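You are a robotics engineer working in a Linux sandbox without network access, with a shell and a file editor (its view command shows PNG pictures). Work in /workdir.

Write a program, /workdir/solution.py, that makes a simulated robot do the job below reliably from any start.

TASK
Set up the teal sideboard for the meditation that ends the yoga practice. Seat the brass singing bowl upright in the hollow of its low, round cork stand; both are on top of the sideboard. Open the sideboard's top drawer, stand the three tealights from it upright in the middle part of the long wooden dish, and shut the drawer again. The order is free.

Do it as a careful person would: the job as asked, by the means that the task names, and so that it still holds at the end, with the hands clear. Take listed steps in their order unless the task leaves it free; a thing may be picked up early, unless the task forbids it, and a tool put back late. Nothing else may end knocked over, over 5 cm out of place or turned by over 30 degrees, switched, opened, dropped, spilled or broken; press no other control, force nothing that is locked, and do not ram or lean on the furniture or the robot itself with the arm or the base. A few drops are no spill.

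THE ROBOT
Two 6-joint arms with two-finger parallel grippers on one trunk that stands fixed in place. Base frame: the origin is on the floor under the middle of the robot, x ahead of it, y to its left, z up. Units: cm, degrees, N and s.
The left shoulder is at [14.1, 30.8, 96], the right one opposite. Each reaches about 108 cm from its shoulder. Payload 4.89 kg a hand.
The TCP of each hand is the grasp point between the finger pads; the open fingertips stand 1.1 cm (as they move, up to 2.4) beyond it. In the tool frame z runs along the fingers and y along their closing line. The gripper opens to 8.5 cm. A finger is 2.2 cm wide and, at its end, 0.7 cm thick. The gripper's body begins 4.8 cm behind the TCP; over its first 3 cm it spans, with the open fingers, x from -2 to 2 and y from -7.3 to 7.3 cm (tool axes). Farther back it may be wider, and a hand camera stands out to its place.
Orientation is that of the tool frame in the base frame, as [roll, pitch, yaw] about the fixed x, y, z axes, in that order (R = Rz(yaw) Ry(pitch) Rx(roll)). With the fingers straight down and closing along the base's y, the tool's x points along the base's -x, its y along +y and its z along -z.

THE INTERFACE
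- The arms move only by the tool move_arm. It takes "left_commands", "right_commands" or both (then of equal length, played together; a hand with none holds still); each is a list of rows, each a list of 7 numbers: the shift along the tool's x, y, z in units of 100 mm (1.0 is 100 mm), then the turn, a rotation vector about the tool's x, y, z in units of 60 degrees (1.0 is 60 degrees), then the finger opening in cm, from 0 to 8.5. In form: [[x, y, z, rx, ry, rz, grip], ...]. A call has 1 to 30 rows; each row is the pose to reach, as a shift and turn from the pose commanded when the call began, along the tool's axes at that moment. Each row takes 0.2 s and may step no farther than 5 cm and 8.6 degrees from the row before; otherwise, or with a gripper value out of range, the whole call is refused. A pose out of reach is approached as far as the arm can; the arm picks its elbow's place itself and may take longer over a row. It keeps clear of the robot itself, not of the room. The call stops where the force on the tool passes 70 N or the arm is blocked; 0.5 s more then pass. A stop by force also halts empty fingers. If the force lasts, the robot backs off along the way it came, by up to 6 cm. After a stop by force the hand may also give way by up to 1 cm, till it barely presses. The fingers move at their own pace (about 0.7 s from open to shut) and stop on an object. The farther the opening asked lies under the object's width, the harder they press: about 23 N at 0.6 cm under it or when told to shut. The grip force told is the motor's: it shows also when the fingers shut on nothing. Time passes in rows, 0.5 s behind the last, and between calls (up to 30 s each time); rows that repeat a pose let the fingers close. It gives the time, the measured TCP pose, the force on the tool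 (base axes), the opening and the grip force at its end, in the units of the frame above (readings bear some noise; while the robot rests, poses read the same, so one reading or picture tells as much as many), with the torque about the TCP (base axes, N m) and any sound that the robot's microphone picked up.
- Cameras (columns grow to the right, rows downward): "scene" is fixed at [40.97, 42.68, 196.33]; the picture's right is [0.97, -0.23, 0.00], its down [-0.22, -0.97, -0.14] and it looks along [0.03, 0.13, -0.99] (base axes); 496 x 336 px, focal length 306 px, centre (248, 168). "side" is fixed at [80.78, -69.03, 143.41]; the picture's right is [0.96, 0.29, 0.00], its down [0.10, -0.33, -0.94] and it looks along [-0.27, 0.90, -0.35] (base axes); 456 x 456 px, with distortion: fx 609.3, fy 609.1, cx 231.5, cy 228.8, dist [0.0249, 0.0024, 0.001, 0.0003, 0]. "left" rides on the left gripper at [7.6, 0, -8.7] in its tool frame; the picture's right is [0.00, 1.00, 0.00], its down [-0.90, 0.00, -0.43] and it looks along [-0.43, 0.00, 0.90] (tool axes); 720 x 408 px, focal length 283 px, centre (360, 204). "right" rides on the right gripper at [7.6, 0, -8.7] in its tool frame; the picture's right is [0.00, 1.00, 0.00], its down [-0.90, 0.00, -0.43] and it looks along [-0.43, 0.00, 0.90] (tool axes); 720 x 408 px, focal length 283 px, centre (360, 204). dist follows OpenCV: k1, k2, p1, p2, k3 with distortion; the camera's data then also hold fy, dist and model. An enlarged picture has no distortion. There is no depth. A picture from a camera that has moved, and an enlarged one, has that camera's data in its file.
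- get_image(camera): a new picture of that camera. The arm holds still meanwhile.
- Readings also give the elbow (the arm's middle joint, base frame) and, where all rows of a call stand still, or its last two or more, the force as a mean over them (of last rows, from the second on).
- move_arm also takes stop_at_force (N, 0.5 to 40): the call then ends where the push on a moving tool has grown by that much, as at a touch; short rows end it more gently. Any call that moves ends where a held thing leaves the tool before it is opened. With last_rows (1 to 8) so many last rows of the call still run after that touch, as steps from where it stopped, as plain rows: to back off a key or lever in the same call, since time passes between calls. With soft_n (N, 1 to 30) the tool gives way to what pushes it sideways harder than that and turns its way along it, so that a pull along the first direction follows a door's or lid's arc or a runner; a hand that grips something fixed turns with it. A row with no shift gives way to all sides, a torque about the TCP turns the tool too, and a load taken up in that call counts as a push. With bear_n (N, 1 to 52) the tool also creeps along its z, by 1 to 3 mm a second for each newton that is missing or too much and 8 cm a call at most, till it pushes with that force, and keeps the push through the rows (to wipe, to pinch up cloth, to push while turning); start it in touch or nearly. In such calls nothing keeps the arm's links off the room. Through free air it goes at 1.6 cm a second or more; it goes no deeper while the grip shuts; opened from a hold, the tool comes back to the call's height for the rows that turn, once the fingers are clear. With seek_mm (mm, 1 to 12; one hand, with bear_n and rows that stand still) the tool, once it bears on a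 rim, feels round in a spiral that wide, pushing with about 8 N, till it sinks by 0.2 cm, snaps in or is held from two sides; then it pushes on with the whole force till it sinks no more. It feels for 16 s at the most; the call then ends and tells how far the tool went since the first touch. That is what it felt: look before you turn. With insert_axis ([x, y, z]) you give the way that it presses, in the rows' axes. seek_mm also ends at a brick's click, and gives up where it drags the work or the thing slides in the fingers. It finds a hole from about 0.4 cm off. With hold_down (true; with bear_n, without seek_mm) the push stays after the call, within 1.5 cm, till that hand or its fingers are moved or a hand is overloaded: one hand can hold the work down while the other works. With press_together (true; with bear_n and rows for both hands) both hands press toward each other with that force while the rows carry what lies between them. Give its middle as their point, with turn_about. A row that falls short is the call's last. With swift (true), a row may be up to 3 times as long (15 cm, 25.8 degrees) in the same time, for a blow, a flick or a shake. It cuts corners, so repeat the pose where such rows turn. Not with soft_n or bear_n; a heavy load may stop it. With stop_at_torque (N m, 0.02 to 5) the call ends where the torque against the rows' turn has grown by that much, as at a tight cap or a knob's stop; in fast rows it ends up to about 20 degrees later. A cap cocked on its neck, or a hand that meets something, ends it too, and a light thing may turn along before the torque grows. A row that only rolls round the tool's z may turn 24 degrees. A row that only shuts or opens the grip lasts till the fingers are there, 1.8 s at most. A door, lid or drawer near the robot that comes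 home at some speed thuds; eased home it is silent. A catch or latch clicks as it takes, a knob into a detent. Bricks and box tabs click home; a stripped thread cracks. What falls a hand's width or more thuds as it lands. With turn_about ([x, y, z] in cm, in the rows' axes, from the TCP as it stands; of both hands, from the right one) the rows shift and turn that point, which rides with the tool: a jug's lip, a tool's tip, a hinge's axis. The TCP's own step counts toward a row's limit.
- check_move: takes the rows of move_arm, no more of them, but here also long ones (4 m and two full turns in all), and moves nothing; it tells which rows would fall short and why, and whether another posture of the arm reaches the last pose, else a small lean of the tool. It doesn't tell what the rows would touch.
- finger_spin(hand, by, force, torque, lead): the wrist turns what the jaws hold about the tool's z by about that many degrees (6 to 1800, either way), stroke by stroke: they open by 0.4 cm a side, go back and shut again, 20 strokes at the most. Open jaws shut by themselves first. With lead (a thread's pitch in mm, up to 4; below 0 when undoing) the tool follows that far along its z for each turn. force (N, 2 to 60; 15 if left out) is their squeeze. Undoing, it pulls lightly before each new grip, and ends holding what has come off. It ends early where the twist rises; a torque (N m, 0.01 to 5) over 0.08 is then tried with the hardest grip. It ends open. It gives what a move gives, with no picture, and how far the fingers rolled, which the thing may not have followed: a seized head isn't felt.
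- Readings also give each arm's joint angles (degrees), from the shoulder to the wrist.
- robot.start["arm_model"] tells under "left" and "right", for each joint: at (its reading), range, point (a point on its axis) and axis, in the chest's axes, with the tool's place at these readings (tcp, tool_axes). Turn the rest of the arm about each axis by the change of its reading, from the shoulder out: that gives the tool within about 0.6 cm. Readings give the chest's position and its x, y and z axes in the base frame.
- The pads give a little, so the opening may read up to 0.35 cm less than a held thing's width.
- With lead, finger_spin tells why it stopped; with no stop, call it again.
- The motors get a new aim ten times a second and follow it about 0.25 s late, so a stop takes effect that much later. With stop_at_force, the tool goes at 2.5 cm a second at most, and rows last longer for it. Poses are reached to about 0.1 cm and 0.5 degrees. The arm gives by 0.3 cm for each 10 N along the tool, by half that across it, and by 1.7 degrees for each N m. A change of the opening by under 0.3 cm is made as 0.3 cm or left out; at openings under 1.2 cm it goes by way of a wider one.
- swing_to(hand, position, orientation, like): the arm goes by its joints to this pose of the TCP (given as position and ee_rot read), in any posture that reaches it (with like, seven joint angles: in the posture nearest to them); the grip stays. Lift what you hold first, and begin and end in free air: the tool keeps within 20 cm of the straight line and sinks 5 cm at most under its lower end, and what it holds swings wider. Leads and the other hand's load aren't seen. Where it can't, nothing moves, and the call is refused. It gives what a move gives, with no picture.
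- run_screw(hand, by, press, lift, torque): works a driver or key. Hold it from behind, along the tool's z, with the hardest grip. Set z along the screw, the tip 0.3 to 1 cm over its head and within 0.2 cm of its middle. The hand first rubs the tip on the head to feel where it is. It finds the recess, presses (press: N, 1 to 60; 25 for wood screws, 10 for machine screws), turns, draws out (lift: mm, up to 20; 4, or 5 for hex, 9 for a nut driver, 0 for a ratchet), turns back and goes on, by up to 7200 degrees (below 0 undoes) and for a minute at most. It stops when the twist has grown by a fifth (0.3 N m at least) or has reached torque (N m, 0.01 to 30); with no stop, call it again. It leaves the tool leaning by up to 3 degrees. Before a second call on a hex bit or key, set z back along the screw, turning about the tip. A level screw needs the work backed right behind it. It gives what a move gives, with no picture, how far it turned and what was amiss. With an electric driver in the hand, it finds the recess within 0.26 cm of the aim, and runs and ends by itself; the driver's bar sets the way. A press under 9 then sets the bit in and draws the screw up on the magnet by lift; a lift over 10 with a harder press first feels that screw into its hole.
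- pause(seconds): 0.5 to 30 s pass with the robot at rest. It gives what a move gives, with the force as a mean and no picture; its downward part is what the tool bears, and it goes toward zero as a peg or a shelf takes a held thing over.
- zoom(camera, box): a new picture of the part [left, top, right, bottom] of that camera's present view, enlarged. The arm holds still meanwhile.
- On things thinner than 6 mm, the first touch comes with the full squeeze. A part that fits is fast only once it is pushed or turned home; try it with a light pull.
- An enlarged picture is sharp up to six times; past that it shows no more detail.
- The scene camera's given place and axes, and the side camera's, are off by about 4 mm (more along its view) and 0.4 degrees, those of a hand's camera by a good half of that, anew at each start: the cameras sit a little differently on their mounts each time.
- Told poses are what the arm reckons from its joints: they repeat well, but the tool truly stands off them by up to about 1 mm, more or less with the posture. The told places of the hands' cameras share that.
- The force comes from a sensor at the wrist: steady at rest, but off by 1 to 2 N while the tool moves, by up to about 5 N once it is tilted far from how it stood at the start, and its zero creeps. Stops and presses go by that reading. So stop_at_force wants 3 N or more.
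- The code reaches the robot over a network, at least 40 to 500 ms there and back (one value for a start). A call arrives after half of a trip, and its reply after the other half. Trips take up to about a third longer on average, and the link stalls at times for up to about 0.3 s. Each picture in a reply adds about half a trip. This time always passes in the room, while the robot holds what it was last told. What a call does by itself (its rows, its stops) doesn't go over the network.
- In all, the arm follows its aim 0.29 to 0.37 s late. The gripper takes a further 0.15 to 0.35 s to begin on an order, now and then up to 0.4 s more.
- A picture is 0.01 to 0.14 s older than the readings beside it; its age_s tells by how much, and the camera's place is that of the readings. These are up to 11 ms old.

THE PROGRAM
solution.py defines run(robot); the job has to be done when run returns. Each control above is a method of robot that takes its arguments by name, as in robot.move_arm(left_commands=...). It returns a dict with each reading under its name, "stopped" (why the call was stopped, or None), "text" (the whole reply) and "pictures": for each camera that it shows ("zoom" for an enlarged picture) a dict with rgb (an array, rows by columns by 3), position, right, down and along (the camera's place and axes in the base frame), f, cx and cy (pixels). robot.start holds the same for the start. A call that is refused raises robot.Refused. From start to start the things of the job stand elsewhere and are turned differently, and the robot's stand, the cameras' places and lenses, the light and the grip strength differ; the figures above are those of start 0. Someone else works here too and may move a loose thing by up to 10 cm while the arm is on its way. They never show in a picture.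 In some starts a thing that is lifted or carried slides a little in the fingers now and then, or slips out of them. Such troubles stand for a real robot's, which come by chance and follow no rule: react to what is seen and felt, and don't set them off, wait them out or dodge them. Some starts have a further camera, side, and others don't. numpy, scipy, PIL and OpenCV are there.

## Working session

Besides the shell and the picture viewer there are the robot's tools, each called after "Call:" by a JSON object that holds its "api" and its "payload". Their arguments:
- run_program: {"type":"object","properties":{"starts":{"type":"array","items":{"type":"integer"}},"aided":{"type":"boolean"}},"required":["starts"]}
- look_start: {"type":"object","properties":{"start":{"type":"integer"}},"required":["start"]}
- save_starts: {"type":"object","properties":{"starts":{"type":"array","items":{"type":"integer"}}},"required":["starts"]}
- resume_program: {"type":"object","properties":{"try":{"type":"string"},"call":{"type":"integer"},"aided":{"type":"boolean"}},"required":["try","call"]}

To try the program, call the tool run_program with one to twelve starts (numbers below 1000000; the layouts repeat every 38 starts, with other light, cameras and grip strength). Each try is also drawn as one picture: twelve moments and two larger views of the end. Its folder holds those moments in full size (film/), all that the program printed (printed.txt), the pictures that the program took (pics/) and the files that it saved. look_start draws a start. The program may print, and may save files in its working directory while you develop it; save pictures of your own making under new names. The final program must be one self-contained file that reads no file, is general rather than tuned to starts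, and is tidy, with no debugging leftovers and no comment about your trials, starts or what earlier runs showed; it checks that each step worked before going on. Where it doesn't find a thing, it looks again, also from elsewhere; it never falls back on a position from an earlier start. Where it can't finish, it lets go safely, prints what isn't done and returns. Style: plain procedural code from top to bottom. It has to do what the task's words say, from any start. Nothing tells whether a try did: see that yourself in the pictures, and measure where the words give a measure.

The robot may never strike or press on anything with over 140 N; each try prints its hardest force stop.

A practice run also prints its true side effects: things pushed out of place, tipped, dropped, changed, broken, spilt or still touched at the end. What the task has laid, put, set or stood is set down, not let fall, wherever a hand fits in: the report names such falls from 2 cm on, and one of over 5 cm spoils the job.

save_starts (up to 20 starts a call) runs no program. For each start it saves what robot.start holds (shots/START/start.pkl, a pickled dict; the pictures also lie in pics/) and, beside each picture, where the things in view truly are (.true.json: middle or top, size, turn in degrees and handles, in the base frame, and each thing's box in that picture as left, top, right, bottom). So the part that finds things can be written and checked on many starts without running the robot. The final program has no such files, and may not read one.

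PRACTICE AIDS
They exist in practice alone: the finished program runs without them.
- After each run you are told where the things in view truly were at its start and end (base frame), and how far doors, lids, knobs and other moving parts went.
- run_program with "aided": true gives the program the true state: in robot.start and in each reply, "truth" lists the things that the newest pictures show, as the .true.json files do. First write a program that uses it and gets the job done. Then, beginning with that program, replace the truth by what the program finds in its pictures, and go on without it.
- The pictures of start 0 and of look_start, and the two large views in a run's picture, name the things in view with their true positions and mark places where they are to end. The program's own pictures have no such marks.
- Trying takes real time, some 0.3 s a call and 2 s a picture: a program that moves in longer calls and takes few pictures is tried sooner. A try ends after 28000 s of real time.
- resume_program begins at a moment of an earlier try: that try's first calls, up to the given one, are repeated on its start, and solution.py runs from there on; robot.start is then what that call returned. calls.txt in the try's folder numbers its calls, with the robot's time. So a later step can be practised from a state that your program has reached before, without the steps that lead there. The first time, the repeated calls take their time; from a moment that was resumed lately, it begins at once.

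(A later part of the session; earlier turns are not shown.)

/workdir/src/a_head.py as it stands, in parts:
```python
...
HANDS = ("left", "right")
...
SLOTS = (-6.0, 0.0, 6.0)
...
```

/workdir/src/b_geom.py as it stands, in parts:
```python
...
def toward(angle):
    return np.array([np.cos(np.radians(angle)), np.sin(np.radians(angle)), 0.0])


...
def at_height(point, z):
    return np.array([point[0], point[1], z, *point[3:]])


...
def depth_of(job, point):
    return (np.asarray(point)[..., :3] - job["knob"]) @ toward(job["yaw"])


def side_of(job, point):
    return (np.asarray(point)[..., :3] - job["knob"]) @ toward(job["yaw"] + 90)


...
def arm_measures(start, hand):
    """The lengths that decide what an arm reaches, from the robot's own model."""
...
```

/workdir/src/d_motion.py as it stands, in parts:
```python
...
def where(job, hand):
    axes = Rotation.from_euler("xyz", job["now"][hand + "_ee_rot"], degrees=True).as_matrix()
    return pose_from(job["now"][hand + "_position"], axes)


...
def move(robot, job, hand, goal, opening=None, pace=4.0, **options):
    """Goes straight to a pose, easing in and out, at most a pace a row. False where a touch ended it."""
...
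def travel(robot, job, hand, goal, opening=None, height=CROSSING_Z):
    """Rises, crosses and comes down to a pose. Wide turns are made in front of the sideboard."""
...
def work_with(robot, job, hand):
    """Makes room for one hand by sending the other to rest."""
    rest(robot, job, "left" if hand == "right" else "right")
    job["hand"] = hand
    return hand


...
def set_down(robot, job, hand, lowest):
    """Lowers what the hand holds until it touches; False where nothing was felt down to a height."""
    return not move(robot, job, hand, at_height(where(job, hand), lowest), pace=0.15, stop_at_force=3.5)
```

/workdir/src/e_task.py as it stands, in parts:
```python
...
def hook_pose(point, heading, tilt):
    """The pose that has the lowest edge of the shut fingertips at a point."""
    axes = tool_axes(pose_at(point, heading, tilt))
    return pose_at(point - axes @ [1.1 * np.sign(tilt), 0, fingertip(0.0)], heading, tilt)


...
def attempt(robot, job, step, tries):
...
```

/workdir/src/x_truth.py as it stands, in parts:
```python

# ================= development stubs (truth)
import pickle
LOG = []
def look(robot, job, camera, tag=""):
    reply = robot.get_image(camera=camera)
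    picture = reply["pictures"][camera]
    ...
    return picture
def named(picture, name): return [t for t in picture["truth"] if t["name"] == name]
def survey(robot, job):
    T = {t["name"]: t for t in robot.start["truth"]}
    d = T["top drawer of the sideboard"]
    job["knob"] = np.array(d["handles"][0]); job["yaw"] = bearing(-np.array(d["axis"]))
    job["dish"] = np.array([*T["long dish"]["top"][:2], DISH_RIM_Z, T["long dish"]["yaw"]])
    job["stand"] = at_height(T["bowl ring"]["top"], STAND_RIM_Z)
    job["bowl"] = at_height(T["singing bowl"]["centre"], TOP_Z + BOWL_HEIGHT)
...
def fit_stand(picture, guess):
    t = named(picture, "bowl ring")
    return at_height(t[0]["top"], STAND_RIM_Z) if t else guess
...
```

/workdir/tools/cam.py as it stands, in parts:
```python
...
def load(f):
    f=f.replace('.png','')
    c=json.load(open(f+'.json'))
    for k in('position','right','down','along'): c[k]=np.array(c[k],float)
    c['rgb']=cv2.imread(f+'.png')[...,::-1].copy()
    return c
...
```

```bash
cd /workdir; cat > src/x_log.py <<'EOF'

# ================= development logging
import pickle, builtins
LOG = []
TRACE = open("trace.txt", "w")
CALLS = [0]
def note(*a):
    builtins.print(*a, file=TRACE, flush=True)
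def print(*a):
    note("##", *a)
    if a and str(a[0])[:3] in ("Set", "Not", "!! "): builtins.print(*a)
_send = send
def send(robot, job, hand, rows, **options):
    ok = _send(robot, job, hand, rows, **options)
    n = job["now"]; CALLS[0] += 1
    p = where(job, hand)
    uv = (round(float(depth_of(job, p)), 2), round(float(side_of(job, p)), 2)) if "knob" in job else ""
    note(CALLS[0], "t", n["t"], hand[0], len(rows), np.round(p, 2).tolist(), "uv", uv, "F", n[hand + "_ft_force"], "w", n[hand + "_width"], options, n["stopped"] or "", *[l for l in n["text"].split("\n") if "reach" in l or "sound" in l.lower() or "heard" in l])
    return ok
def record(robot, job, camera, tag, reply):
    CALLS[0] += 1
    picture = reply["pictures"][camera]
    picture["truth"] = reply.get("truth", [])
    LOG.append(pickle.loads(pickle.dumps(dict(tag=tag, camera=camera, truth=picture["truth"], t=reply.get("t"), call=CALLS[0], position=picture["position"],
               now={k: v for k, v in job["now"].items() if k not in ("pictures", "truth", "arm_model")}, job={k: v for k, v in job.items() if k != "now"}))))
    pickle.dump(LOG, open("log.pkl", "wb"))
    note(CALLS[0], "look", tag, [(t["name"].split()[-1], t["centre"], t.get("tilt")) for t in picture["truth"] if t["name"] in ("tealight", "singing bowl", "cork bowl stand", "long wooden dish")])
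    return picture
EOF
python3 - <<'EOF'
s=open('/workdir/src/x_truth.py').read()
i=s.index('def named')
s='''
# ================= development stubs (truth)
def look(robot, job, camera, tag=""):
    return record(robot, job, camera, tag, robot.get_image(camera=camera))
'''+s[i:]
open('/workdir/src/x_truth.py','w').write(s)
EOF
cat > src/x_only_bowl.py <<'EOF'

def run(robot):
    job = {"now": robot.start, "arms": {hand: arm_measures(robot.start, hand) for hand in HANDS},
           "opening": dict.fromkeys(HANDS, 8.5), "hand": "left", "held": None, "opened": 0.0, "slots": [SLOTS[0], SLOTS[2], SLOTS[1]]}
    survey(robot, job)
    attempt(robot, job, draw_stand_forward, 1)
    look(robot, job, "left", "end")
EOF
cat src/a_head.py src/b_geom.py src/d_motion.py src/e_task.py src/x_log.py src/x_truth.py src/x_only_bowl.py > solution.py; python3 -c "import solution"; grep -c . runs/010_start0/calls.txt; python3 - <<'EOF'
import pickle,numpy as np
L=pickle.load(open('/workdir/runs/010_start0/log.pkl','rb'))
for e in L:
    print(e['tag'],[(t['name'][:5],t['centre']) for t in e['truth'] if t['name'] in('tealight',)], e['now']['left_position'])
EOF
```

```text
145
knob far [] [32.84, 50.82, 124.96]
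knob near [] [32.84, 50.82, 124.96]
knob after [] [32.84, 50.82, 124.96]
drawer [('teali', [43.8, 36.1, 75.3]), ('teali', [48.6, 26.0, 75.3]), ('teali', [54.5, 19.2, 75.3])] [51.03, 29.76, 100.01]
light hover [('teali', [43.8, 36.1, 75.3]), ('teali', [48.6, 26.0, 75.3]), ('teali', [54.5, 19.2, 75.3])] [48.88, 26.24, 80.67]
light low [('teali', [43.8, 36.1, 75.3]), ('teali', [48.6, 26.0, 75.3]), ('teali', [54.5, 19.2, 75.3])] [48.87, 26.32, 77.19]
dish held [('teali', [57.7, 59.9, 98.1])] [57.43, 59.65, 99.96]
dish held [('teali', [57.7, 60.0, 97.2])] [57.42, 59.73, 99.08]
dish after [('teali', [57.8, 60.0, 92.1])] [57.5, 59.65, 104.04]
drawer [('teali', [43.8, 36.1, 75.3]), ('teali', [54.5, 19.2, 75.3])] [51.06, 29.78, 100.02]
light hover [('teali', [43.8, 36.1, 75.3])] [44.18, 35.88, 80.57]
light low [('teali', [43.8, 36.1, 75.3])] [44.22, 35.93, 77.14]
dish held [('teali', [66.3, 51.6, 98.1]), ('teali', [57.8, 60.0, 92.1])] [66.57, 51.81, 99.98]
dish held [('teali', [66.2, 51.4, 97.2]), ('teali', [57.8, 60.0, 92.1])] [66.55, 51.64, 98.99]
dish after [('teali', [66.3, 51.5, 92.1]), ('teali', [57.8, 60.0, 92.1])] [66.59, 51.77, 104.06]
drawer [('teali', [54.5, 19.2, 75.3])] [51.03, 29.87, 99.91]
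light hover [] [54.55, 19.31, 85.83]
drawer [('teali', [54.5, 19.2, 75.3])] [51.08, 29.84, 100.06]
light hover [] [54.54, 19.25, 85.83]
drawer [('teali', [54.5, 19.2, 75.3])] [50.98, 29.77, 99.98]
light hover [] [54.53, 19.26, 85.8]
drawer [('teali', [54.5, 19.2, 75.3])] [51.01, 29.84, 100.0]
light hover [] [54.43, 19.29, 85.87]
knob after [] [32.66, 50.87, 124.86]
stand [('teali', [66.3, 51.5, 92.1]), ('teali', [57.8, 60.0, 92.1])] [60.01, 73.66, 104.03]
stand [('teali', [66.3, 51.5, 92.1]), ('teali', [57.8, 60.0, 92.1])] [60.0, 73.77, 103.97]
bowl above [('teali', [66.3, 51.5, 92.1]), ('teali', [57.8, 60.0, 92.1])] [46.19, 73.95, 106.47]
bowl above [('teali', [66.3, 51.5, 92.1]), ('teali', [57.8, 60.0, 92.1])] [46.19, 73.97, 102.03]
bowl low [('teali', [57.8, 60.0, 92.1])] [46.19, 73.99, 97.52]
bowl held [('teali', [66.3, 51.5, 92.1]), ('teali', [57.8, 60.0, 92.1])] [46.21, 73.98, 103.99]
bowl over [('teali', [66.3, 51.5, 92.1])] [69.27, 69.19, 104.55]
bowl after [('teali', [66.3, 51.5, 92.1])] [69.35, 69.17, 106.67]
end [('teali', [66.1, 51.1, 92.1]), ('teali', [57.5, 59.5, 92.1])] [32.82, 50.85, 124.96]
```

Call:
{"api": "run_program", "payload": {"starts": [1], "aided": true}}

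```text
start 1: the program ran to its end; ended at 28 s after 11 calls; force stops 0; side effects: none; picture: runs/011_start1/film.png
truly, at the start (base frame, cm): singing bowl middle [79.0, 26.0, 94.7], turned -90.0 degrees; bowl ring top [88.8, 8.2, 91.3], turned 111.0 degrees; top drawer of the sideboard middle [73.1, -15.0, 78.3], slid to 0.0 (shut 0.0, open 24.0); long dish top [73.2, -4.5, 91.3], turned -90.0 degrees; lace runner middle [64.8, -17.3, 90.5], its own corners [[60.4, 36.9, 90.6], [59.9, -71.0, 90.6], [68.4, -71.5, 90.6], [68.8, 36.5, 90.6]], 100% lying open; long wooden dish middle [73.2, -4.5, 93.0], turned -90.0 degrees
truly, at the end (base frame, cm): singing bowl middle [79.0, 26.0, 94.7], turned -90.0 degrees; bowl ring top [89.1, 8.7, 91.3], turned 110.0 degrees; top drawer of the sideboard middle [73.1, -15.0, 78.3], slid to 0.0 (shut 0.0, open 24.0); long dish top [73.2, -4.5, 91.3], turned -90.0 degrees; cork bowl stand middle [89.1, 8.7, 91.5], turned 110.0 degrees; long wooden dish middle [73.2, -4.5, 93.0], turned -90.0 degrees; lace runner middle [64.8, -17.3, 90.5], its own corners [[60.4, 36.9, 90.6], [59.9, -71.0, 90.6], [68.4, -71.5, 90.6], [68.8, 36.5, 90.6]], 100% lying open; tall glass jar middle [87.5, 46.0, 107.7], turned -90.0 degrees; white conch shell middle [72.7, -60.3, 96.8], turned -145.0 degrees; ink flower tile middle [76.6, 44.5, 98.7], turned -122.0 degrees; candle glass middle [76.2, -29.2, 98.0], turned -90.0 degrees; pale blue candle middle [76.2, -29.2, 96.6], turned -90.0 degrees; teapot lid middle [84.0, 19.6, 64.9], turned -90.0 degrees; round white shell middle [72.0, -39.8, 99.9], turned -165.0 degrees
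truly, parts that move: top drawer of the sideboard slides from 0 (shut) to 240 (open) mm: 0 at the start, 0 to 0 on the way, 0 at the end; second drawer of the sideboard slides from 0 (shut) to 240 (open) mm: 0 at the start, 0 to 0 on the way, 0 at the end
Setback: the fingers did not find the stand's hollow.
```

```bash
cd /workdir; cut -c1-260 runs/011_start1/trace.txt; ls runs/011_start1/pics runs/011_start1/film; cat > tools/g.py <<'EOF'
import sys,cv2,numpy as np
# g.py out cols scale gamma files...
out,cols,sc,g=sys.argv[1],int(sys.argv[2]),float(sys.argv[3]),float(sys.argv[4])
ims=[cv2.resize((255*(cv2.imread(f)/255.)**g).astype(np.uint8),None,fx=sc,fy=sc,interpolation=cv2.INTER_AREA if sc<1 else cv2.INTER_CUBIC) for f in sys.argv[5:]]
H=max(i.shape[0] for i in ims);W=max(i.shape[1] for i in ims)
R=-(-len(ims)//cols); M=np.zeros((R*H,cols*W,3),np.uint8)
for k,i in enumerate(ims): M[k//cols*H:k//cols*H+i.shape[0],k%cols*W:k%cols*W+i.shape[1]]=i
cv2.imwrite(out,M)
EOF
python3 tools/g.py view/m.png 2 0.9 0.6 runs/011_start1/pics/00[1-9]_left.png runs/011_start1/pics/01*_left.png runs/010_start0/pics/*_left.png 2>&1 | head -3;  python3 tools/g.py view/m.png 2 0.9 0.6 $(ls runs/011_start1/pics/*_left.png | tail -2) $(ls runs/010_start0/pics/*_left.png | sed -n '2p;14p')
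```

```text
1 t 3.8 r 15 [49.04, -67.01, 125.04, 0.0, -0.0, 0.1] uv (-10.16, -52.01) F [0.3, 1.1, 0.9] w 8.51 {} 
2 t 7.7 l 15 [50.23, 13.14, 112.54, 75.1, -15.0, -0.1] uv (-8.97, 28.14) F [0.4, -0.9, 1.2] w 8.51 {} 
3 t 11.6 l 15 [55.21, 12.26, 104.03, 150.1, -30.0, 0.1] uv (-3.99, 27.26) F [1.6, -1.1, 1.1] w 8.51 {} 
4 t 14.6 l 10 [81.9, 12.08, 103.98, 150.0, -30.0, 0.1] uv (22.7, 27.08) F [1.4, -2.2, 0.9] w 8.51 {} 
5 look stand [('bowl', [79.0, 26.0, 94.7], 0), ('stand', [88.8, 8.2, 91.5], 0), ('dish', [73.2, -4.5, 93.0], 0)]
## stand way 1.65 150.0 -30
6 t 16.9 l 5 [86.56, 8.27, 103.97, 150.0, -29.7, 0.1] uv (27.36, 23.27) F [1.1, -0.9, -0.2] w 0.0 {} 
7 t 19.1 l 6 [86.58, 8.32, 98.26, 149.8, -30.0, -0.4] uv (27.38, 23.32) F [2.1, -1.8, 1.6] w 0.0 {} 
8 t 22.9 l 15 [86.59, 8.37, 95.04, 149.9, -30.4, -0.1] uv (27.39, 23.37) F [1.3, -1.6, 2.3] w 0.0 {'stop_at_force': 4} stopped in row 15 (left hand): the force on the tool changed by as much as was asked; the commanded pose now lies on the row's line, as far a
## Setback: the fingers did not find the stand's hollow.
9 t 24.8 l 2 [86.57, 8.34, 94.97, 150.0, -30.4, 0.0] uv (27.37, 23.34) F [1.7, -2.1, 0.6] w 4.96 {} 
10 t 27.1 l 7 [86.61, 8.37, 104.02, 150.0, -30.4, 0.0] uv (27.41, 23.37) F [1.5, -1.7, 0.6] w 4.96 {} 
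11 look end [('bowl', [79.0, 26.0, 94.7], 0), ('stand', [89.1, 8.7, 91.5], 0), ('dish', [73.2, -4.5, 93.0], 0)]
runs/011_start1/film:
00_0s.png
01_0s.png
02_8s.png
03_8s.png
04_8s.png
05_15s.png
06_15s.png
07_23s.png
08_23s.png
09_23s.png
10_28s.png
11_28s.png

runs/011_start1/pics:
000_left.json
000_left.png
000_right.json
000_right.png
000_scene.json
000_scene.png
000_side.json
000_side.png
007_left.json
007_left.png
014_left.json
014_left.png
```

View /workdir/view/m.png

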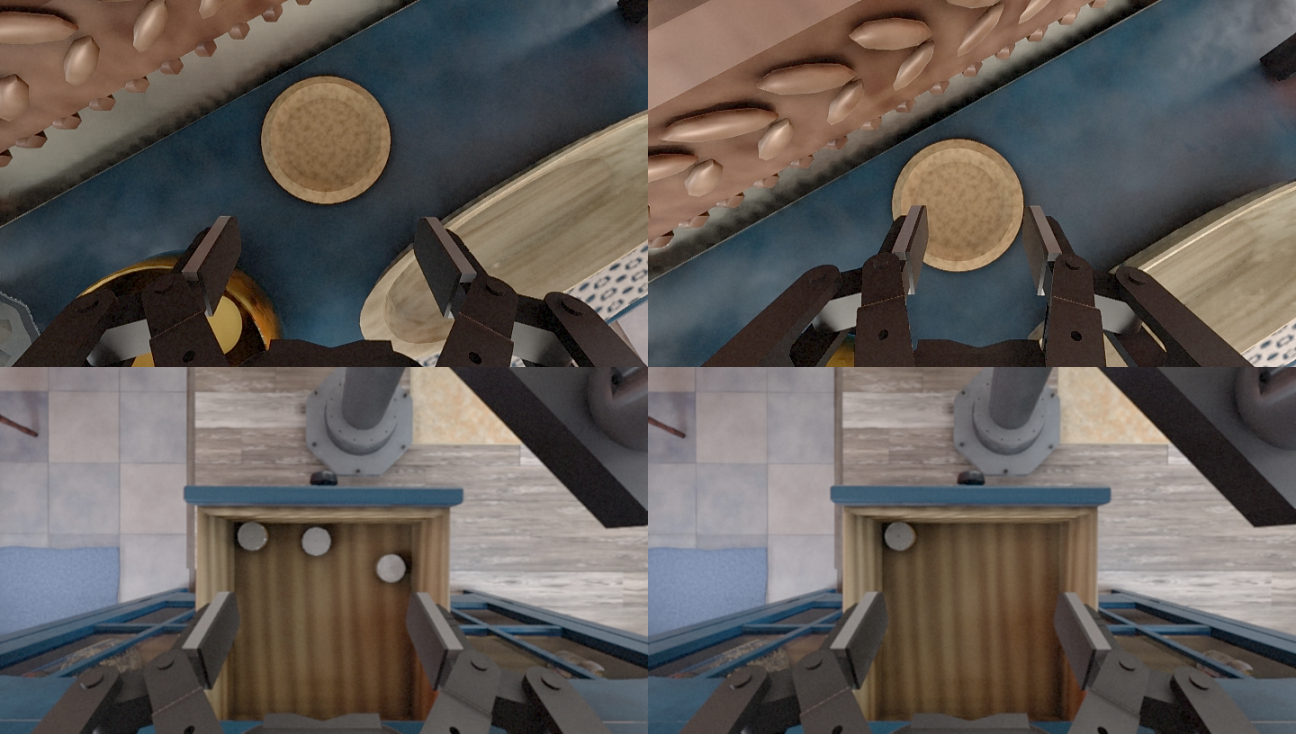

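```bash
cd /workdir; cat > src/x_probe.py <<'EOF'

def run(robot):
    job = {"now": robot.start, "arms": {hand: arm_measures(robot.start, hand) for hand in HANDS},
           "opening": dict.fromkeys(HANDS, 8.5), "hand": "left", "held": None, "opened": 0.0, "slots": [SLOTS[0], SLOTS[2], SLOTS[1]]}
    survey(robot, job)
    hand = work_with(robot, job, "left")
    out = -toward(job["yaw"])
    travel(robot, job, hand, hook_pose(at_height(job["stand"], 95), 180, -15), 0.0)
    for r in (0, -1.5, 1, 2, 2.7, 3.4, 4.2, 5.3, 9):
        job["stand"] = fit_stand(look(robot, job, hand, "stand"), job["stand"])
        p = hook_pose(at_height(job["stand"] + r * out, 93.2), 180, -15)
        move(robot, job, hand, p)
        set_down(robot, job, hand, p[2] - 3.2)
        w = where(job, hand)
        builtins.print(r, np.round(job["stand"], 2), "edge z", round(93.2 + w[2] - p[2], 2), job["now"]["left_ft_force"], job["now"]["left_moment"])
        move(robot, job, hand, p)
    builtins.print(robot.check_move(left_commands=[[0,0,-1,0,0,0,0],[0,9,-1,0,0,0,0]]))
    builtins.print({k: v for k, v in robot.check_move(left_commands=[[0,0,-1,0,0,0,0]]).items()})
EOF
cat src/a_head.py src/b_geom.py src/d_motion.py src/e_task.py src/x_log.py src/x_truth.py src/x_probe.py > solution.py; python3 - <<'EOF'
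import cv2,numpy as np
im=cv2.imread('/workdir/runs/011_start1/pics/007_left.png')[60:250,260:460]
cv2.imwrite('/workdir/view/m.png',cv2.resize((255*(im/255.)**0.7).astype(np.uint8),None,fx=3,fy=3,interpolation=cv2.INTER_CUBIC))
EOF
```

```text
(no output)
```

Call:
{"api": "run_program", "payload": {"starts": [1], "aided": true}}

```text
start 1: the program crashed; ended at 25 s after 11 calls; force stops 0; side effects: none; picture: runs/012_start1/film.png
truly, at the start (base frame, cm): singing bowl middle [79.0, 26.0, 94.7], turned -90.0 degrees; bowl ring top [88.8, 8.2, 91.3], turned 111.0 degrees; top drawer of the sideboard middle [73.1, -15.0, 78.3], slid to 0.0 (shut 0.0, open 24.0); long dish top [73.2, -4.5, 91.3], turned -90.0 degrees; lace runner middle [64.8, -17.3, 90.5], its own corners [[60.4, 36.9, 90.6], [59.9, -71.0, 90.6], [68.4, -71.5, 90.6], [68.8, 36.5, 90.6]], 100% lying open; long wooden dish middle [73.2, -4.5, 93.0], turned -90.0 degrees
truly, at the end (base frame, cm): singing bowl middle [79.0, 26.0, 94.7], turned -90.0 degrees; bowl ring top [88.8, 8.2, 91.3], turned 111.0 degrees; top drawer of the sideboard middle [73.1, -15.0, 78.3], slid to 0.0 (shut 0.0, open 24.0); long dish top [73.2, -4.5, 91.3], turned -90.0 degrees; cork bowl stand middle [88.8, 8.2, 91.5], turned 111.0 degrees; long wooden dish middle [73.2, -4.5, 93.0], turned -90.0 degrees; teapot lid middle [84.0, 19.6, 64.9], turned -90.0 degrees; lace runner middle [64.8, -17.3, 90.5], its own corners [[60.4, 36.9, 90.6], [59.9, -71.0, 90.6], [68.4, -71.5, 90.6], [68.8, 36.5, 90.6]], 100% lying open; white conch shell middle [72.7, -60.3, 96.8], turned -145.0 degrees; tall glass jar middle [87.5, 46.0, 107.7], turned -90.0 degrees; ink flower tile middle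 [76.6, 44.5, 98.7], turned -122.0 degrees; candle glass middle [76.2, -29.2, 98.0], turned -90.0 degrees; pale blue candle middle [76.2, -29.2, 96.6], turned -90.0 degrees; teapot middle [84.0, 20.0, 57.9], turned -90.0 degrees; second drawer of the sideboard middle [73.1, -15.0, 64.6], slid to 0.0 (shut 0.0, open 24.0); round white shell middle [72.0, -39.8, 99.9], turned -165.0 degrees
truly, parts that move: top drawer of the sideboard slides from 0 (shut) to 240 (open) mm: 0 at the start, 0 to 0 on the way, 0 at the end; second drawer of the sideboard slides from 0 (shut) to 240 (open) mm: 0 at the start, 0 to 0 on the way, 0 at the end
0 [88.8  8.2 92.5] edge z 93.2 [-8.1, 0.3, 1.6] [-0.07, -1.17, 0.05]
Traceback (most recent call last):
  File "solution.py", line 734, in run
    move(robot, job, hand, p)
    ~~~~^^^^^^^^^^^^^^^^^^^^^
  File "solution.py", line 271, in move
    raise Setback(f"the {hand} arm does not reach")
<run_path>.Setback: the left arm does not reach
```

View /workdir/view/m.png

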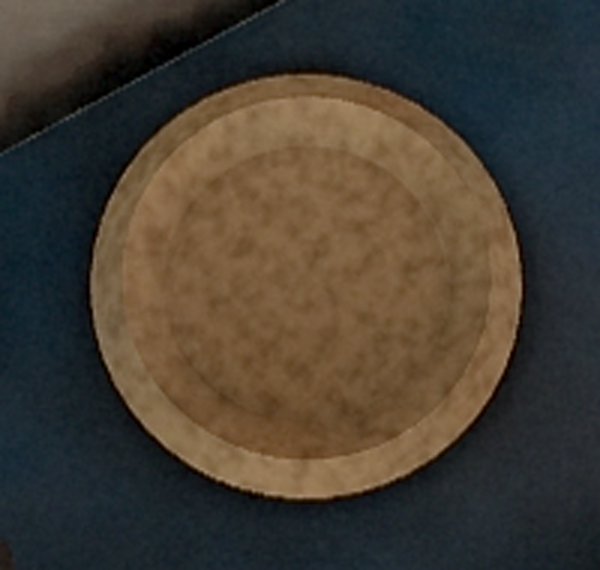

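```bash
cd /workdir; sed -i 's/, 180, -15)/, 150, -30)/g; s/(0, -1.5, 1, 2, 2.7, 3.4, 4.2, 5.3, 9)/(0, 1, 2, 2.7, 3.4, 4.2, 5.3, 9)/' src/x_probe.py; cat src/a_head.py src/b_geom.py src/d_motion.py src/e_task.py src/x_log.py src/x_truth.py src/x_probe.py > solution.py
```

```text
(no output)
```

Call:
{"api": "run_program", "payload": {"starts": [1], "aided": true}}

```text
start 1: the program ran to its end; ended at 71 s after 39 calls; force stops 0; side effects: none; picture: runs/013_start1/film.png
truly, at the start (base frame, cm): singing bowl middle [79.0, 26.0, 94.7], turned -90.0 degrees; bowl ring top [88.8, 8.2, 91.3], turned 111.0 degrees; top drawer of the sideboard middle [73.1, -15.0, 78.3], slid to 0.0 (shut 0.0, open 24.0); long dish top [73.2, -4.5, 91.3], turned -90.0 degrees; lace runner middle [64.8, -17.3, 90.5], its own corners [[60.4, 36.9, 90.6], [59.9, -71.0, 90.6], [68.4, -71.5, 90.6], [68.8, 36.5, 90.6]], 100% lying open; long wooden dish middle [73.2, -4.5, 93.0], turned -90.0 degrees
truly, at the end (base frame, cm): singing bowl middle [79.0, 26.0, 94.7], turned -90.0 degrees; bowl ring top [88.8, 8.2, 91.3], turned 111.0 degrees; top drawer of the sideboard middle [73.1, -15.0, 78.3], slid to 0.0 (shut 0.0, open 24.0); long dish top [73.2, -4.5, 91.3], turned -90.0 degrees; cork bowl stand middle [88.8, 8.2, 91.5], turned 111.0 degrees; long wooden dish middle [73.2, -4.5, 93.0], turned -90.0 degrees; lace runner middle [64.8, -17.3, 90.5], its own corners [[60.4, 36.9, 90.6], [59.9, -71.0, 90.6], [68.4, -71.5, 90.6], [68.8, 36.5, 90.6]], 100% lying open; teapot lid middle [84.0, 19.6, 64.9], turned -90.0 degrees; ink flower tile middle [76.6, 44.5, 98.7], turned -122.0 degrees; pale blue candle middle [76.2, -29.2, 96.6], turned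 -90.0 degrees; candle glass middle [76.2, -29.2, 98.0], turned -90.0 degrees; white conch shell middle [72.7, -60.3, 96.8], turned -145.0 degrees; second drawer of the sideboard middle [73.1, -15.0, 64.6], slid to 0.0 (shut 0.0, open 24.0); tall glass jar middle [87.5, 46.0, 107.7], turned -90.0 degrees; teapot middle [84.0, 20.0, 57.9], turned -90.0 degrees; tumbler middle [69.5, 9.0, 56.6], turned -90.0 degrees
truly, parts that move: top drawer of the sideboard slides from 0 (shut) to 240 (open) mm: 0 at the start, 0 to 0 on the way, 0 at the end; second drawer of the sideboard slides from 0 (shut) to 240 (open) mm: 0 at the start, 0 to 0 on the way, 0 at the end
e, 'text': 'every row is in reach', 'every row is in reach': '', 'truth': [{'name': 'singing bowl', 'centre': [79.0, 26.0, 94.7], 'size': [15.6, 15.2, 8.4], 'yaw': -90.0, 'tilt': 0, 'foot_top_z': [90.5, 98.9]}, {'name': 'bowl ring', 'top': [88.8, 8.2, 91.3], 'size': [5.9, 5.9], 'yaw': 111.0}, {'name': 'top drawer of the sideboard', 'centre': [73.1, -15.0, 78.3], 'handles': [[59.2, -15.0, 80.0]], 'moves': 'slides', 'axis': [-1.0, 0.0, 0.0], 'now': 0.0, 'shut_open': [0.0, 24.0]}, {'name': 'long dish', 'top': [73.2, -4.5, 91.3], 'size': [17.4, 4.4], 'yaw': -90.0}, {'name': 'cork bowl stand', 'centre': [88.8, 8.2, 91.5], 'size': [12.0, 12.0, 2.0], 'yaw': 111.0, 'tilt': 0, 'foot_top_z': [90.5, 92.5]}, {'name': 'long wooden dish', 'centre': [73.2, -4.5, 93.0], 'size': [36.3, 9.1, 5.1], 'yaw': -90.0, 'tilt': 0, 'foot_top_z': [90.5, 95.6]}, {'name': 'lace runner', 'centre': [64.8, -17.3, 90.5], 'corners': [[68.4, -71.5, 90.6], [68.8, 36.5, 90.6], [60.4, 36.9, 90.6], [59.9, -71.0, 90.6]], 'top_z': 90.6, 'own_corners': [[60.4, 36.9, 90.6], [59.9, -71.0, 90.6], [68.4, -71.5, 90.6], [68.8, 36.5, 90.6]], 'lies_open': 1.0},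 {'name': 'teapot lid', 'centre': [84.0, 19.6, 64.9], 'size': [8.6, 8.6, 4.0], 'yaw': -90.0, 'tilt': 0, 'foot_top_z': [62.9, 66.9], 'handles': [[84.0, 19.6, 66.5]]}, {'name': 'ink flower tile', 'centre': [76.6, 44.5, 98.7], 'size': [12.5, 6.4, 16.4], 'yaw': -122.0, 'tilt': 0, 'foot_top_z': [90.5, 106.9]}, {'name': 'pale blue candle', 'centre': [76.2, -29.2, 96.6], 'size': [6.6, 6.6, 10.3], 'yaw': -90.0, 'tilt': 0, 'foot_top_z': [91.5, 101.8]}, {'name': 'candle glass', 'centre': [76.2, -29.2, 98.0], 'size': [10.8, 10.3, 15.1], 'yaw': -90.0, 'tilt': 0, 'foot_top_z': [90.5, 105.6]}, {'name': 'white conch shell', 'centre': [72.7, -60.3, 96.8], 'size': [11.9, 10.0, 12.6], 'yaw': -145.0, 'tilt': 1, 'foot_top_z': [90.4, 103.2]}, {'name': 'second drawer of the sideboard', 'centre': [73.1, -15.0, 64.6], 'handles': [[59.2, -15.0, 66.3]], 'moves': 'slides', 'axis': [-1.0, 0.0, 0.0], 'now': 0.0, 'shut_open': [0.0, 24.0]}, {'name': 'tall glass jar', 'centre': [87.5, 46.0, 107.7], 'size': [12.2, 11.6, 34.5], 'yaw': -90.0, 'tilt': 0, 'foot_top_z': [90.5, 125.0]}, {'name': 'teapot', 'centre': [84.0, 20.0, 57.9], 'size': [25.3, 14.0, 11.9], 'yaw': -90.0, 'tilt': 0, 'foot_top_z': [52.0, 63.9], 'handles': [[84.0, 7.9, 58.8]]}, {'name': 'tumbler', 'centre': [69.5, 9.0, 56.6], 'size': [8.0, 7.8, 9.2], 'yaw': -90.0, 'tilt': 0, 'foot_top_z': [52.0, 61.2]}], 'pictures': {}}
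```

```bash
cd /workdir; cut -c1-420 runs/013_start1/printed.txt
```

```text
0 [88.8  8.2 92.5] edge z 92.42 [2.1, -1.8, 1.9] [0.27, 0.29, 0.03]
1 [88.8  8.2 92.5] edge z 92.4 [0.8, -0.8, 1.0] [0.16, 0.11, 0.01]
2 [88.8  8.2 92.5] edge z 92.39 [1.8, -1.3, 2.3] [0.24, 0.3, 0.0]
2.7 [88.8  8.2 92.5] edge z 92.39 [1.0, -1.2, 1.9] [0.24, 0.2, 0.02]
3.4 [88.8  8.2 92.5] edge z 92.38 [2.3, -2.4, 1.9] [0.38, 0.34, 0.05]
4.2 [88.8  8.2 92.5] edge z 92.39 [1.7, -1.8, 2.1] [0.3, 0.3, 0.05]
5.3 [88.8  8.2 92.5] edge z 92.29 [1.5, -2.0, 2.2] [0.33, 0.26, 0.05]
9 [88.8  8.2 92.5] edge z 91.66 [1.5, -1.2, 1.9] [0.22, 0.27, 0.03]
{'stopped': None, 'text': 'left hand would fall short: row 2 (row 2: joint 6 at its end (1 is at the shoulder); short by 73.2 cm and 1.0 degrees; no clear posture reaches the last pose from here)', 'left hand would fall short': 'row 2 (row 2: joint 6 at its end (1 is at the shoulder); short by 73.2 cm and 1.0 degrees; no clear posture reaches the last pose from here)', 'truth': [{'name': 'singing bowl', 'centre': [79
{'stopped': None, 'text': 'every row is in reach', 'every row is in reach': '', 'truth': [{'name': 'singing bowl', 'centre': [79.0, 26.0, 94.7], 'size': [15.6, 15.2, 8.4], 'yaw': -90.0, 'tilt': 0, 'foot_top_z': [90.5, 98.9]}, {'name': 'bowl ring', 'top': [88.8, 8.2, 91.3], 'size': [5.9, 5.9], 'yaw': 111.0}, {'name': 'top drawer of the sideboard', 'centre': [73.1, -15.0, 78.3], 'handles': [[59.2, -15.0, 80.0]], 'moves
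```

```bash
cd /workdir; grep -v look runs/013_start1/trace.txt | cut -c1-330 | sed -n '4,9p;26,32p'; python3 tools/g.py view/m.png 2 0.9 0.6 $(ls runs/013_start1/pics/*_left.png | sed -n '3p;9p')
```

```text
4 t 15.0 l 12 [88.57, 8.33, 103.94, 150.1, -29.9, 0.0] uv (29.37, 23.33) F [1.2, -2.1, 0.5] w 0.0 {} 
5 t 17.1 l 6 [88.65, 8.33, 97.65, 150.1, -30.0, -0.0] uv (29.45, 23.33) F [1.2, -1.2, 0.3] w 0.0 {} 
7 t 19.3 l 4 [88.58, 8.27, 95.84, 150.1, -30.0, -0.0] uv (29.38, 23.27) F [1.8, -1.7, 1.1] w 0.0 {} 
8 t 21.9 l 23 [88.6, 8.27, 95.05, 150.1, -30.0, -0.0] uv (29.4, 23.27) F [2.1, -1.8, 1.9] w 0.0 {'stop_at_force': 3.5} stopped in row 9 (left hand): the force on the tool changed by as much as was asked; the commanded pose now lies on the row's line, as far along as the tool got
9 t 23.6 l 4 [88.54, 8.35, 95.81, 149.6, -30.0, 0.0] uv (29.34, 23.35) F [2.2, -1.1, 0.9] w 0.0 {} 
11 t 25.8 l 4 [87.63, 8.31, 95.79, 150.1, -30.0, -0.0] uv (28.43, 23.31) F [2.1, -2.3, 0.5] w 0.0 {} 
33 t 62.5 l 4 [83.24, 8.29, 95.75, 150.2, -30.4, 0.3] uv (24.04, 23.29) F [1.9, -2.2, 1.1] w 0.0 {} 
35 t 64.7 l 4 [79.61, 8.35, 95.87, 150.1, -30.0, -0.0] uv (20.41, 23.35) F [2.2, -1.1, 1.2] w 0.0 {} 
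36 t 68.5 l 23 [79.61, 8.38, 94.29, 150.1, -29.9, 0.1] uv (20.41, 23.38) F [1.5, -1.2, 1.9] w 0.0 {'stop_at_force': 3.5} stopped in row 15 (left hand): the force on the tool changed by as much as was asked; the commanded pose now lies on the row's line, as far along as the tool got
37 t 70.4 l 4 [79.49, 8.34, 95.81, 149.9, -30.1, -0.3] uv (20.29, 23.34) F [1.5, -1.6, 1.0] w 0.0 {} 
```

View /workdir/view/m.png

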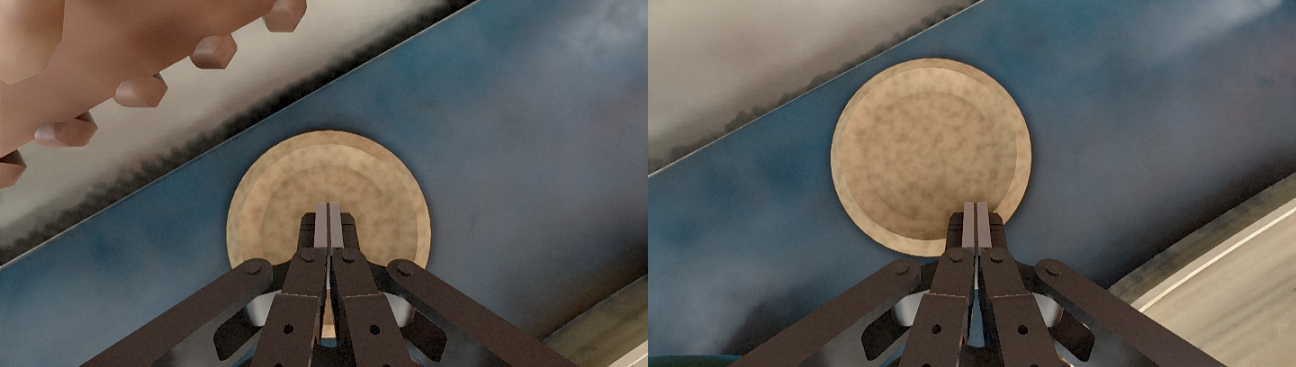

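```bash
cd /workdir; grep -n -i "bowl\|stand" runs/005_start1/printed.txt | cut -c1-260 | tail -12; sed -n '/def run/,$p' runs/005_start1/solution.py | tail -45 | cut -c1-200; tail -22 runs/005_start1/printed.txt | cut -c1-200
```

```text
15:{'name': 'singing bowl', 'centre': [79.0, 26.0, 94.9], 'size': [15.6, 15.2, 8.4], 'yaw': -90.0, 'tilt': 5, 'foot_top_z': [90.1, 99.7]}
16:{'name': 'singing bowl', 'centre': [79.3, 26.0, 94.7], 'size': [15.6, 15.2, 8.4], 'yaw': -90.0, 'tilt': 0, 'foot_top_z': [90.5, 98.9]}
19:{'name': 'singing bowl', 'centre': [78.5, 26.5, 94.8], 'size': [15.6, 15.2, 8.4], 'yaw': -82.0, 'tilt': 2, 'foot_top_z': [90.2, 99.4]}
21:{'name': 'singing bowl', 'centre': [78.5, 26.5, 97.9], 'size': [15.6, 15.2, 8.4], 'yaw': -82.0, 'tilt': 2, 'foot_top_z': [93.3, 102.5]}
22:[1.6, -1.6, -4.9] [-0.1, 0.5, 0.0] {'name': 'singing bowl', 'centre': [78.5, 26.5, 97.9], 'size': [15.6, 15.2, 8.4], 'yaw': -82.0, 'tilt': 2, 'foot_top_z': [93.3, 102.5]}
24:{'name': 'singing bowl', 'centre': [78.5, 26.6, 94.8], 'size': [15.6, 15.2, 8.4], 'yaw': -82.0, 'tilt': 2, 'foot_top_z': [90.2, 99.5]}
25:{'name': 'singing bowl', 'centre': [78.6, 26.7, 94.7], 'size': [15.6, 15.2, 8.4], 'yaw': -82.0, 'tilt': 0, 'foot_top_z': [90.5, 98.9]}
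30:{'name': 'singing bowl', 'centre': [78.3, 26.9, 95.7], 'size': [15.6, 15.2, 8.4], 'yaw': -80.0, 'tilt': 8, 'foot_top_z': [90.1, 101.3]}
32:{'name': 'singing bowl', 'centre': [78.3, 26.9, 98.8], 'size': [15.6, 15.2, 8.4], 'yaw': -80.0, 'tilt': 9, 'foot_top_z': [93.1, 104.4]}
33:[1.8, -1.3, -7.2] [-0.24, 0.21, 0.11] {'name': 'singing bowl', 'centre': [78.3, 26.9, 98.8], 'size': [15.6, 15.2, 8.4], 'yaw': -80.0, 'tilt': 9, 'foot_top_z': [93.1, 104.4]}
35:{'name': 'singing bowl', 'centre': [78.3, 26.9, 95.1], 'size': [15.6, 15.2, 8.4], 'yaw': -80.0, 'tilt': 9, 'foot_top_z': [89.3, 100.9]}
36:{'name': 'singing bowl', 'centre': [78.4, 27.6, 94.7], 'size': [15.6, 15.2, 8.4], 'yaw': -81.0, 'tilt': 0, 'foot_top_z': [90.5, 98.9]}
    Z = np.array([0,0,1.])
    h='left'
    go('right',[35,-62,125])
    go(h, k - 16*u + 25*Z, toolR(yaw, 35), verbose=False)
    R = toolR(yaw, 35)
    go(h, k - 6*R[:,2], R, g=6, verbose=False)
    go(h, k - 0.5*u, R, stop_at_force=6, verbose=False)
    go(h, g=0)
    r = go(h, k - 25.5*u, step=2, stop_at_force=12); print([l for l in r['text'].split('\n') if 'reach' in l or 'sound' in l or 'stop' in l])
    go(h, g=6, verbose=False)
    go(h, S[h][0]-6*R[:,2], verbose=False)
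    go(h, S[h][0]+20*Z, g=8.5, verbose=False)
    go(h, k - 12*u + 20*Z, toolR(yaw, -25), verbose=False); pic(h)
    go(h, k - 12*u + 20*Z+11*v, toolR(yaw, -25), verbose=False); pic(h)
    go(h, k - 12*u + 20*Z, toolR(yaw-90, 0), g=0, verbose=False); pic(h)
    go(h, k - 8*u + 15*Z, toolR(yaw-90, 0), g=0, verbose=False)
    go(h, k - 8*u - 1*Z, verbose=False)
    go(h, k - 8*u - 5*Z, stop_at_force=3, step=0.2)
    go(h, k - 8*u + 1*Z, toolR(yaw-90, 30), verbose=False)
    go(h, k - 8*u + 1*Z - 9*v, verbose=False)
    go(h, k - 8*u + 1*Z - 13*v, stop_at_force=3, step=0.2); pic(h)
    go(h, k - 8*u + 1*Z, verbose=False)
    go(h, k - 8*u + 25*Z, verbose=False)
    b = np.array(S['T']['singing bowl']['centre']); s = np.array(S['T']['bowl ring']['top'])
    for phi, tilt, depth in ((0,0,3.0),(60,30,3.0),(90,40,2.5)):
        b = np.array(S['T']['singing bowl']['centre'])
        rad = -u*np.cos(np.radians(phi)) - v*np.sin(np.radians(phi))
        R = toolR(yaw+phi-90, tilt)
        R = R if phi==0 else toolR(yaw+phi-90, tilt)
        if phi: R = toolR(yaw+90-phi, tilt); rad = -u*np.cos(np.radians(phi)) + v*np.sin(np.radians(phi)); R = toolR(yaw-phi+90, tilt); R = toolR(yaw+phi-90, tilt); rad = -u*np.cos(np.radians(phi)) - 
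        tip = np.array([b[0], b[1], 98.7-depth]) + 7.45*rad
        p = tip - 2.4*R[:,2]
        go(h, p + 14*Z, R, g=3.5, verbose=False)
        if tilt > 35:
            go(h, p + 14*Z, toolR(yaw+phi-90, tilt, -179), verbose=True)
            R = S[h][1]
        go(h, p + 5*Z, verbose=False)
        go(h, p, stop_at_force=5); pic(h)
        go(h, g=0); pic(h); print(S['T']['singing bowl'])
        go(h, p + 3*Z, step=0.7); pic(h); print(S['T']['singing bowl'])
        r = robot.pause(seconds=3); pic(h); print(r['left_ft_force'], r['left_moment'], S['T']['singing bowl'])
        pic('side')
        go(h, p - 1*Z, step=0.2, stop_at_force=4); pic(h); print(S['T']['singing bowl'])
        go(h, g=3.5, verbose=False)
        go(h, p + 14*Z, verbose=False); pic('scene'); print(S['T']['singing bowl'])
{'name': 'singing bowl', 'centre': [79.0, 26.0, 94.9], 'size': [15.6, 15.2, 8.4], 'yaw': -90.0, 'tilt': 5, 'foot_top_z': [90.1, 99.7]}
{'name': 'singing bowl', 'centre': [79.3, 26.0, 94.7], 'size': [15.6, 15.2, 8.4], 'yaw': -90.0, 'tilt': 0, 'foot_top_z': [90.5, 98.9]}
t91.8 left to [74.54 20.15 97.78] err [0.04 0.   0.07] ang [-0.4 -0.1  0.2] F [2.0, -1.4, 0.9] M [0.23, 0.3, 0.0] w 3.48 f 0.1 stop None
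t94.2 left to [74.54 20.15 97.78] err [ 0.05  0.   -0.03] ang [-0.8  0.2  0.2] F [1.9, -2.1, 0.3] M [0.1, 0.51, 0.03] w 0.44 f 39.8 stop None
{'name': 'singing bowl', 'centre': [78.5, 26.5, 94.8], 'size': [15.6, 15.2, 8.4], 'yaw': -82.0, 'tilt': 2, 'foot_top_z': [90.2, 99.4]}
t96.6 left to [ 74.54  20.15 100.78] err [0.08 0.03 0.03] ang [-0.2  0.2  0.3] F [1.5, -1.5, -5.0] M [-0.12, 0.49, -0.02] w 0.47 f 39.4 stop None
{'name': 'singing bowl', 'centre': [78.5, 26.5, 97.9], 'size': [15.6, 15.2, 8.4], 'yaw': -82.0, 'tilt': 2, 'foot_top_z': [93.3, 102.5]}
[1.6, -1.6, -4.9] [-0.1, 0.5, 0.0] {'name': 'singing bowl', 'centre': [78.5, 26.5, 97.9], 'size': [15.6, 15.2, 8.4], 'yaw': -82.0, 'tilt': 2, 'foot_top_z': [93.3, 102.5]}
t106.3 left to [74.54 20.15 96.78] err [0.06 0.04 0.93] ang [-0.2  0.1  0.2] F [1.4, -2.4, -3.9] M [-0.06, 0.38, 0.03] w 0.44 f 39.4 stop stopped in row 18 (left hand): the force on the tool changed b
{'name': 'singing bowl', 'centre': [78.5, 26.6, 94.8], 'size': [15.6, 15.2, 8.4], 'yaw': -82.0, 'tilt': 2, 'foot_top_z': [90.2, 99.5]}
{'name': 'singing bowl', 'centre': [78.6, 26.7, 94.7], 'size': [15.6, 15.2, 8.4], 'yaw': -82.0, 'tilt': 0, 'foot_top_z': [90.5, 98.9]}
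['left hand out of reach, approached as far as the arm can: row 25 (row 25: joint 6 at its end (1 is at the shoulder); short by 0.1 cm and 4.0 degrees)']
t118.5 left to [ 77.06  19.25 112.04] err [-0.11  0.05 -0.04] ang [ 6.8 -0.1 -8.3] F [1.2, -0.9, -0.8] M [0.17, 0.1, 0.06] w 3.48 f 0.1 stop None
t123.0 left to [77.06 19.25 98.04] err [-0.01  0.03 -0.06] ang [0.  0.1 0. ] F [0.9, -1.8, -0.2] M [0.27, 0.14, 0.15] w 3.48 f 0.1 stop None
t126.1 left to [77.06 19.25 98.04] err [ 0.01 -0.01 -0.08] ang [-0.7  0.2  0.1] F [1.8, -1.9, -0.6] M [-0.21, 0.25, 0.12] w 0.55 f 40.5 stop None
{'name': 'singing bowl', 'centre': [78.3, 26.9, 95.7], 'size': [15.6, 15.2, 8.4], 'yaw': -80.0, 'tilt': 8, 'foot_top_z': [90.1, 101.3]}
t129.3 left to [ 77.06  19.25 101.04] err [ 0.04  0.   -0.04] ang [-0.3 -0.   0. ] F [1.5, -1.7, -7.4] M [-0.19, 0.16, 0.15] w 0.55 f 40.8 stop None
{'name': 'singing bowl', 'centre': [78.3, 26.9, 98.8], 'size': [15.6, 15.2, 8.4], 'yaw': -80.0, 'tilt': 9, 'foot_top_z': [93.1, 104.4]}
[1.8, -1.3, -7.2] [-0.24, 0.21, 0.11] {'name': 'singing bowl', 'centre': [78.3, 26.9, 98.8], 'size': [15.6, 15.2, 8.4], 'yaw': -80.0, 'tilt': 9, 'foot_top_z': [93.1, 104.4]}
t139.8 left to [77.06 19.25 97.04] err [-0.05 -0.01  0.25] ang [-0.1  0.   0. ] F [0.3, -1.8, -3.9] M [-0.12, 0.23, 0.15] w 0.55 f 41.1 stop stopped in row 21 (left hand): the force on the tool change
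{'name': 'singing bowl', 'centre': [78.3, 26.9, 95.1], 'size': [15.6, 15.2, 8.4], 'yaw': -80.0, 'tilt': 9, 'foot_top_z': [89.3, 100.9]}
{'name': 'singing bowl', 'centre': [78.4, 27.6, 94.7], 'size': [15.6, 15.2, 8.4], 'yaw': -81.0, 'tilt': 0, 'foot_top_z': [90.5, 98.9]}
```

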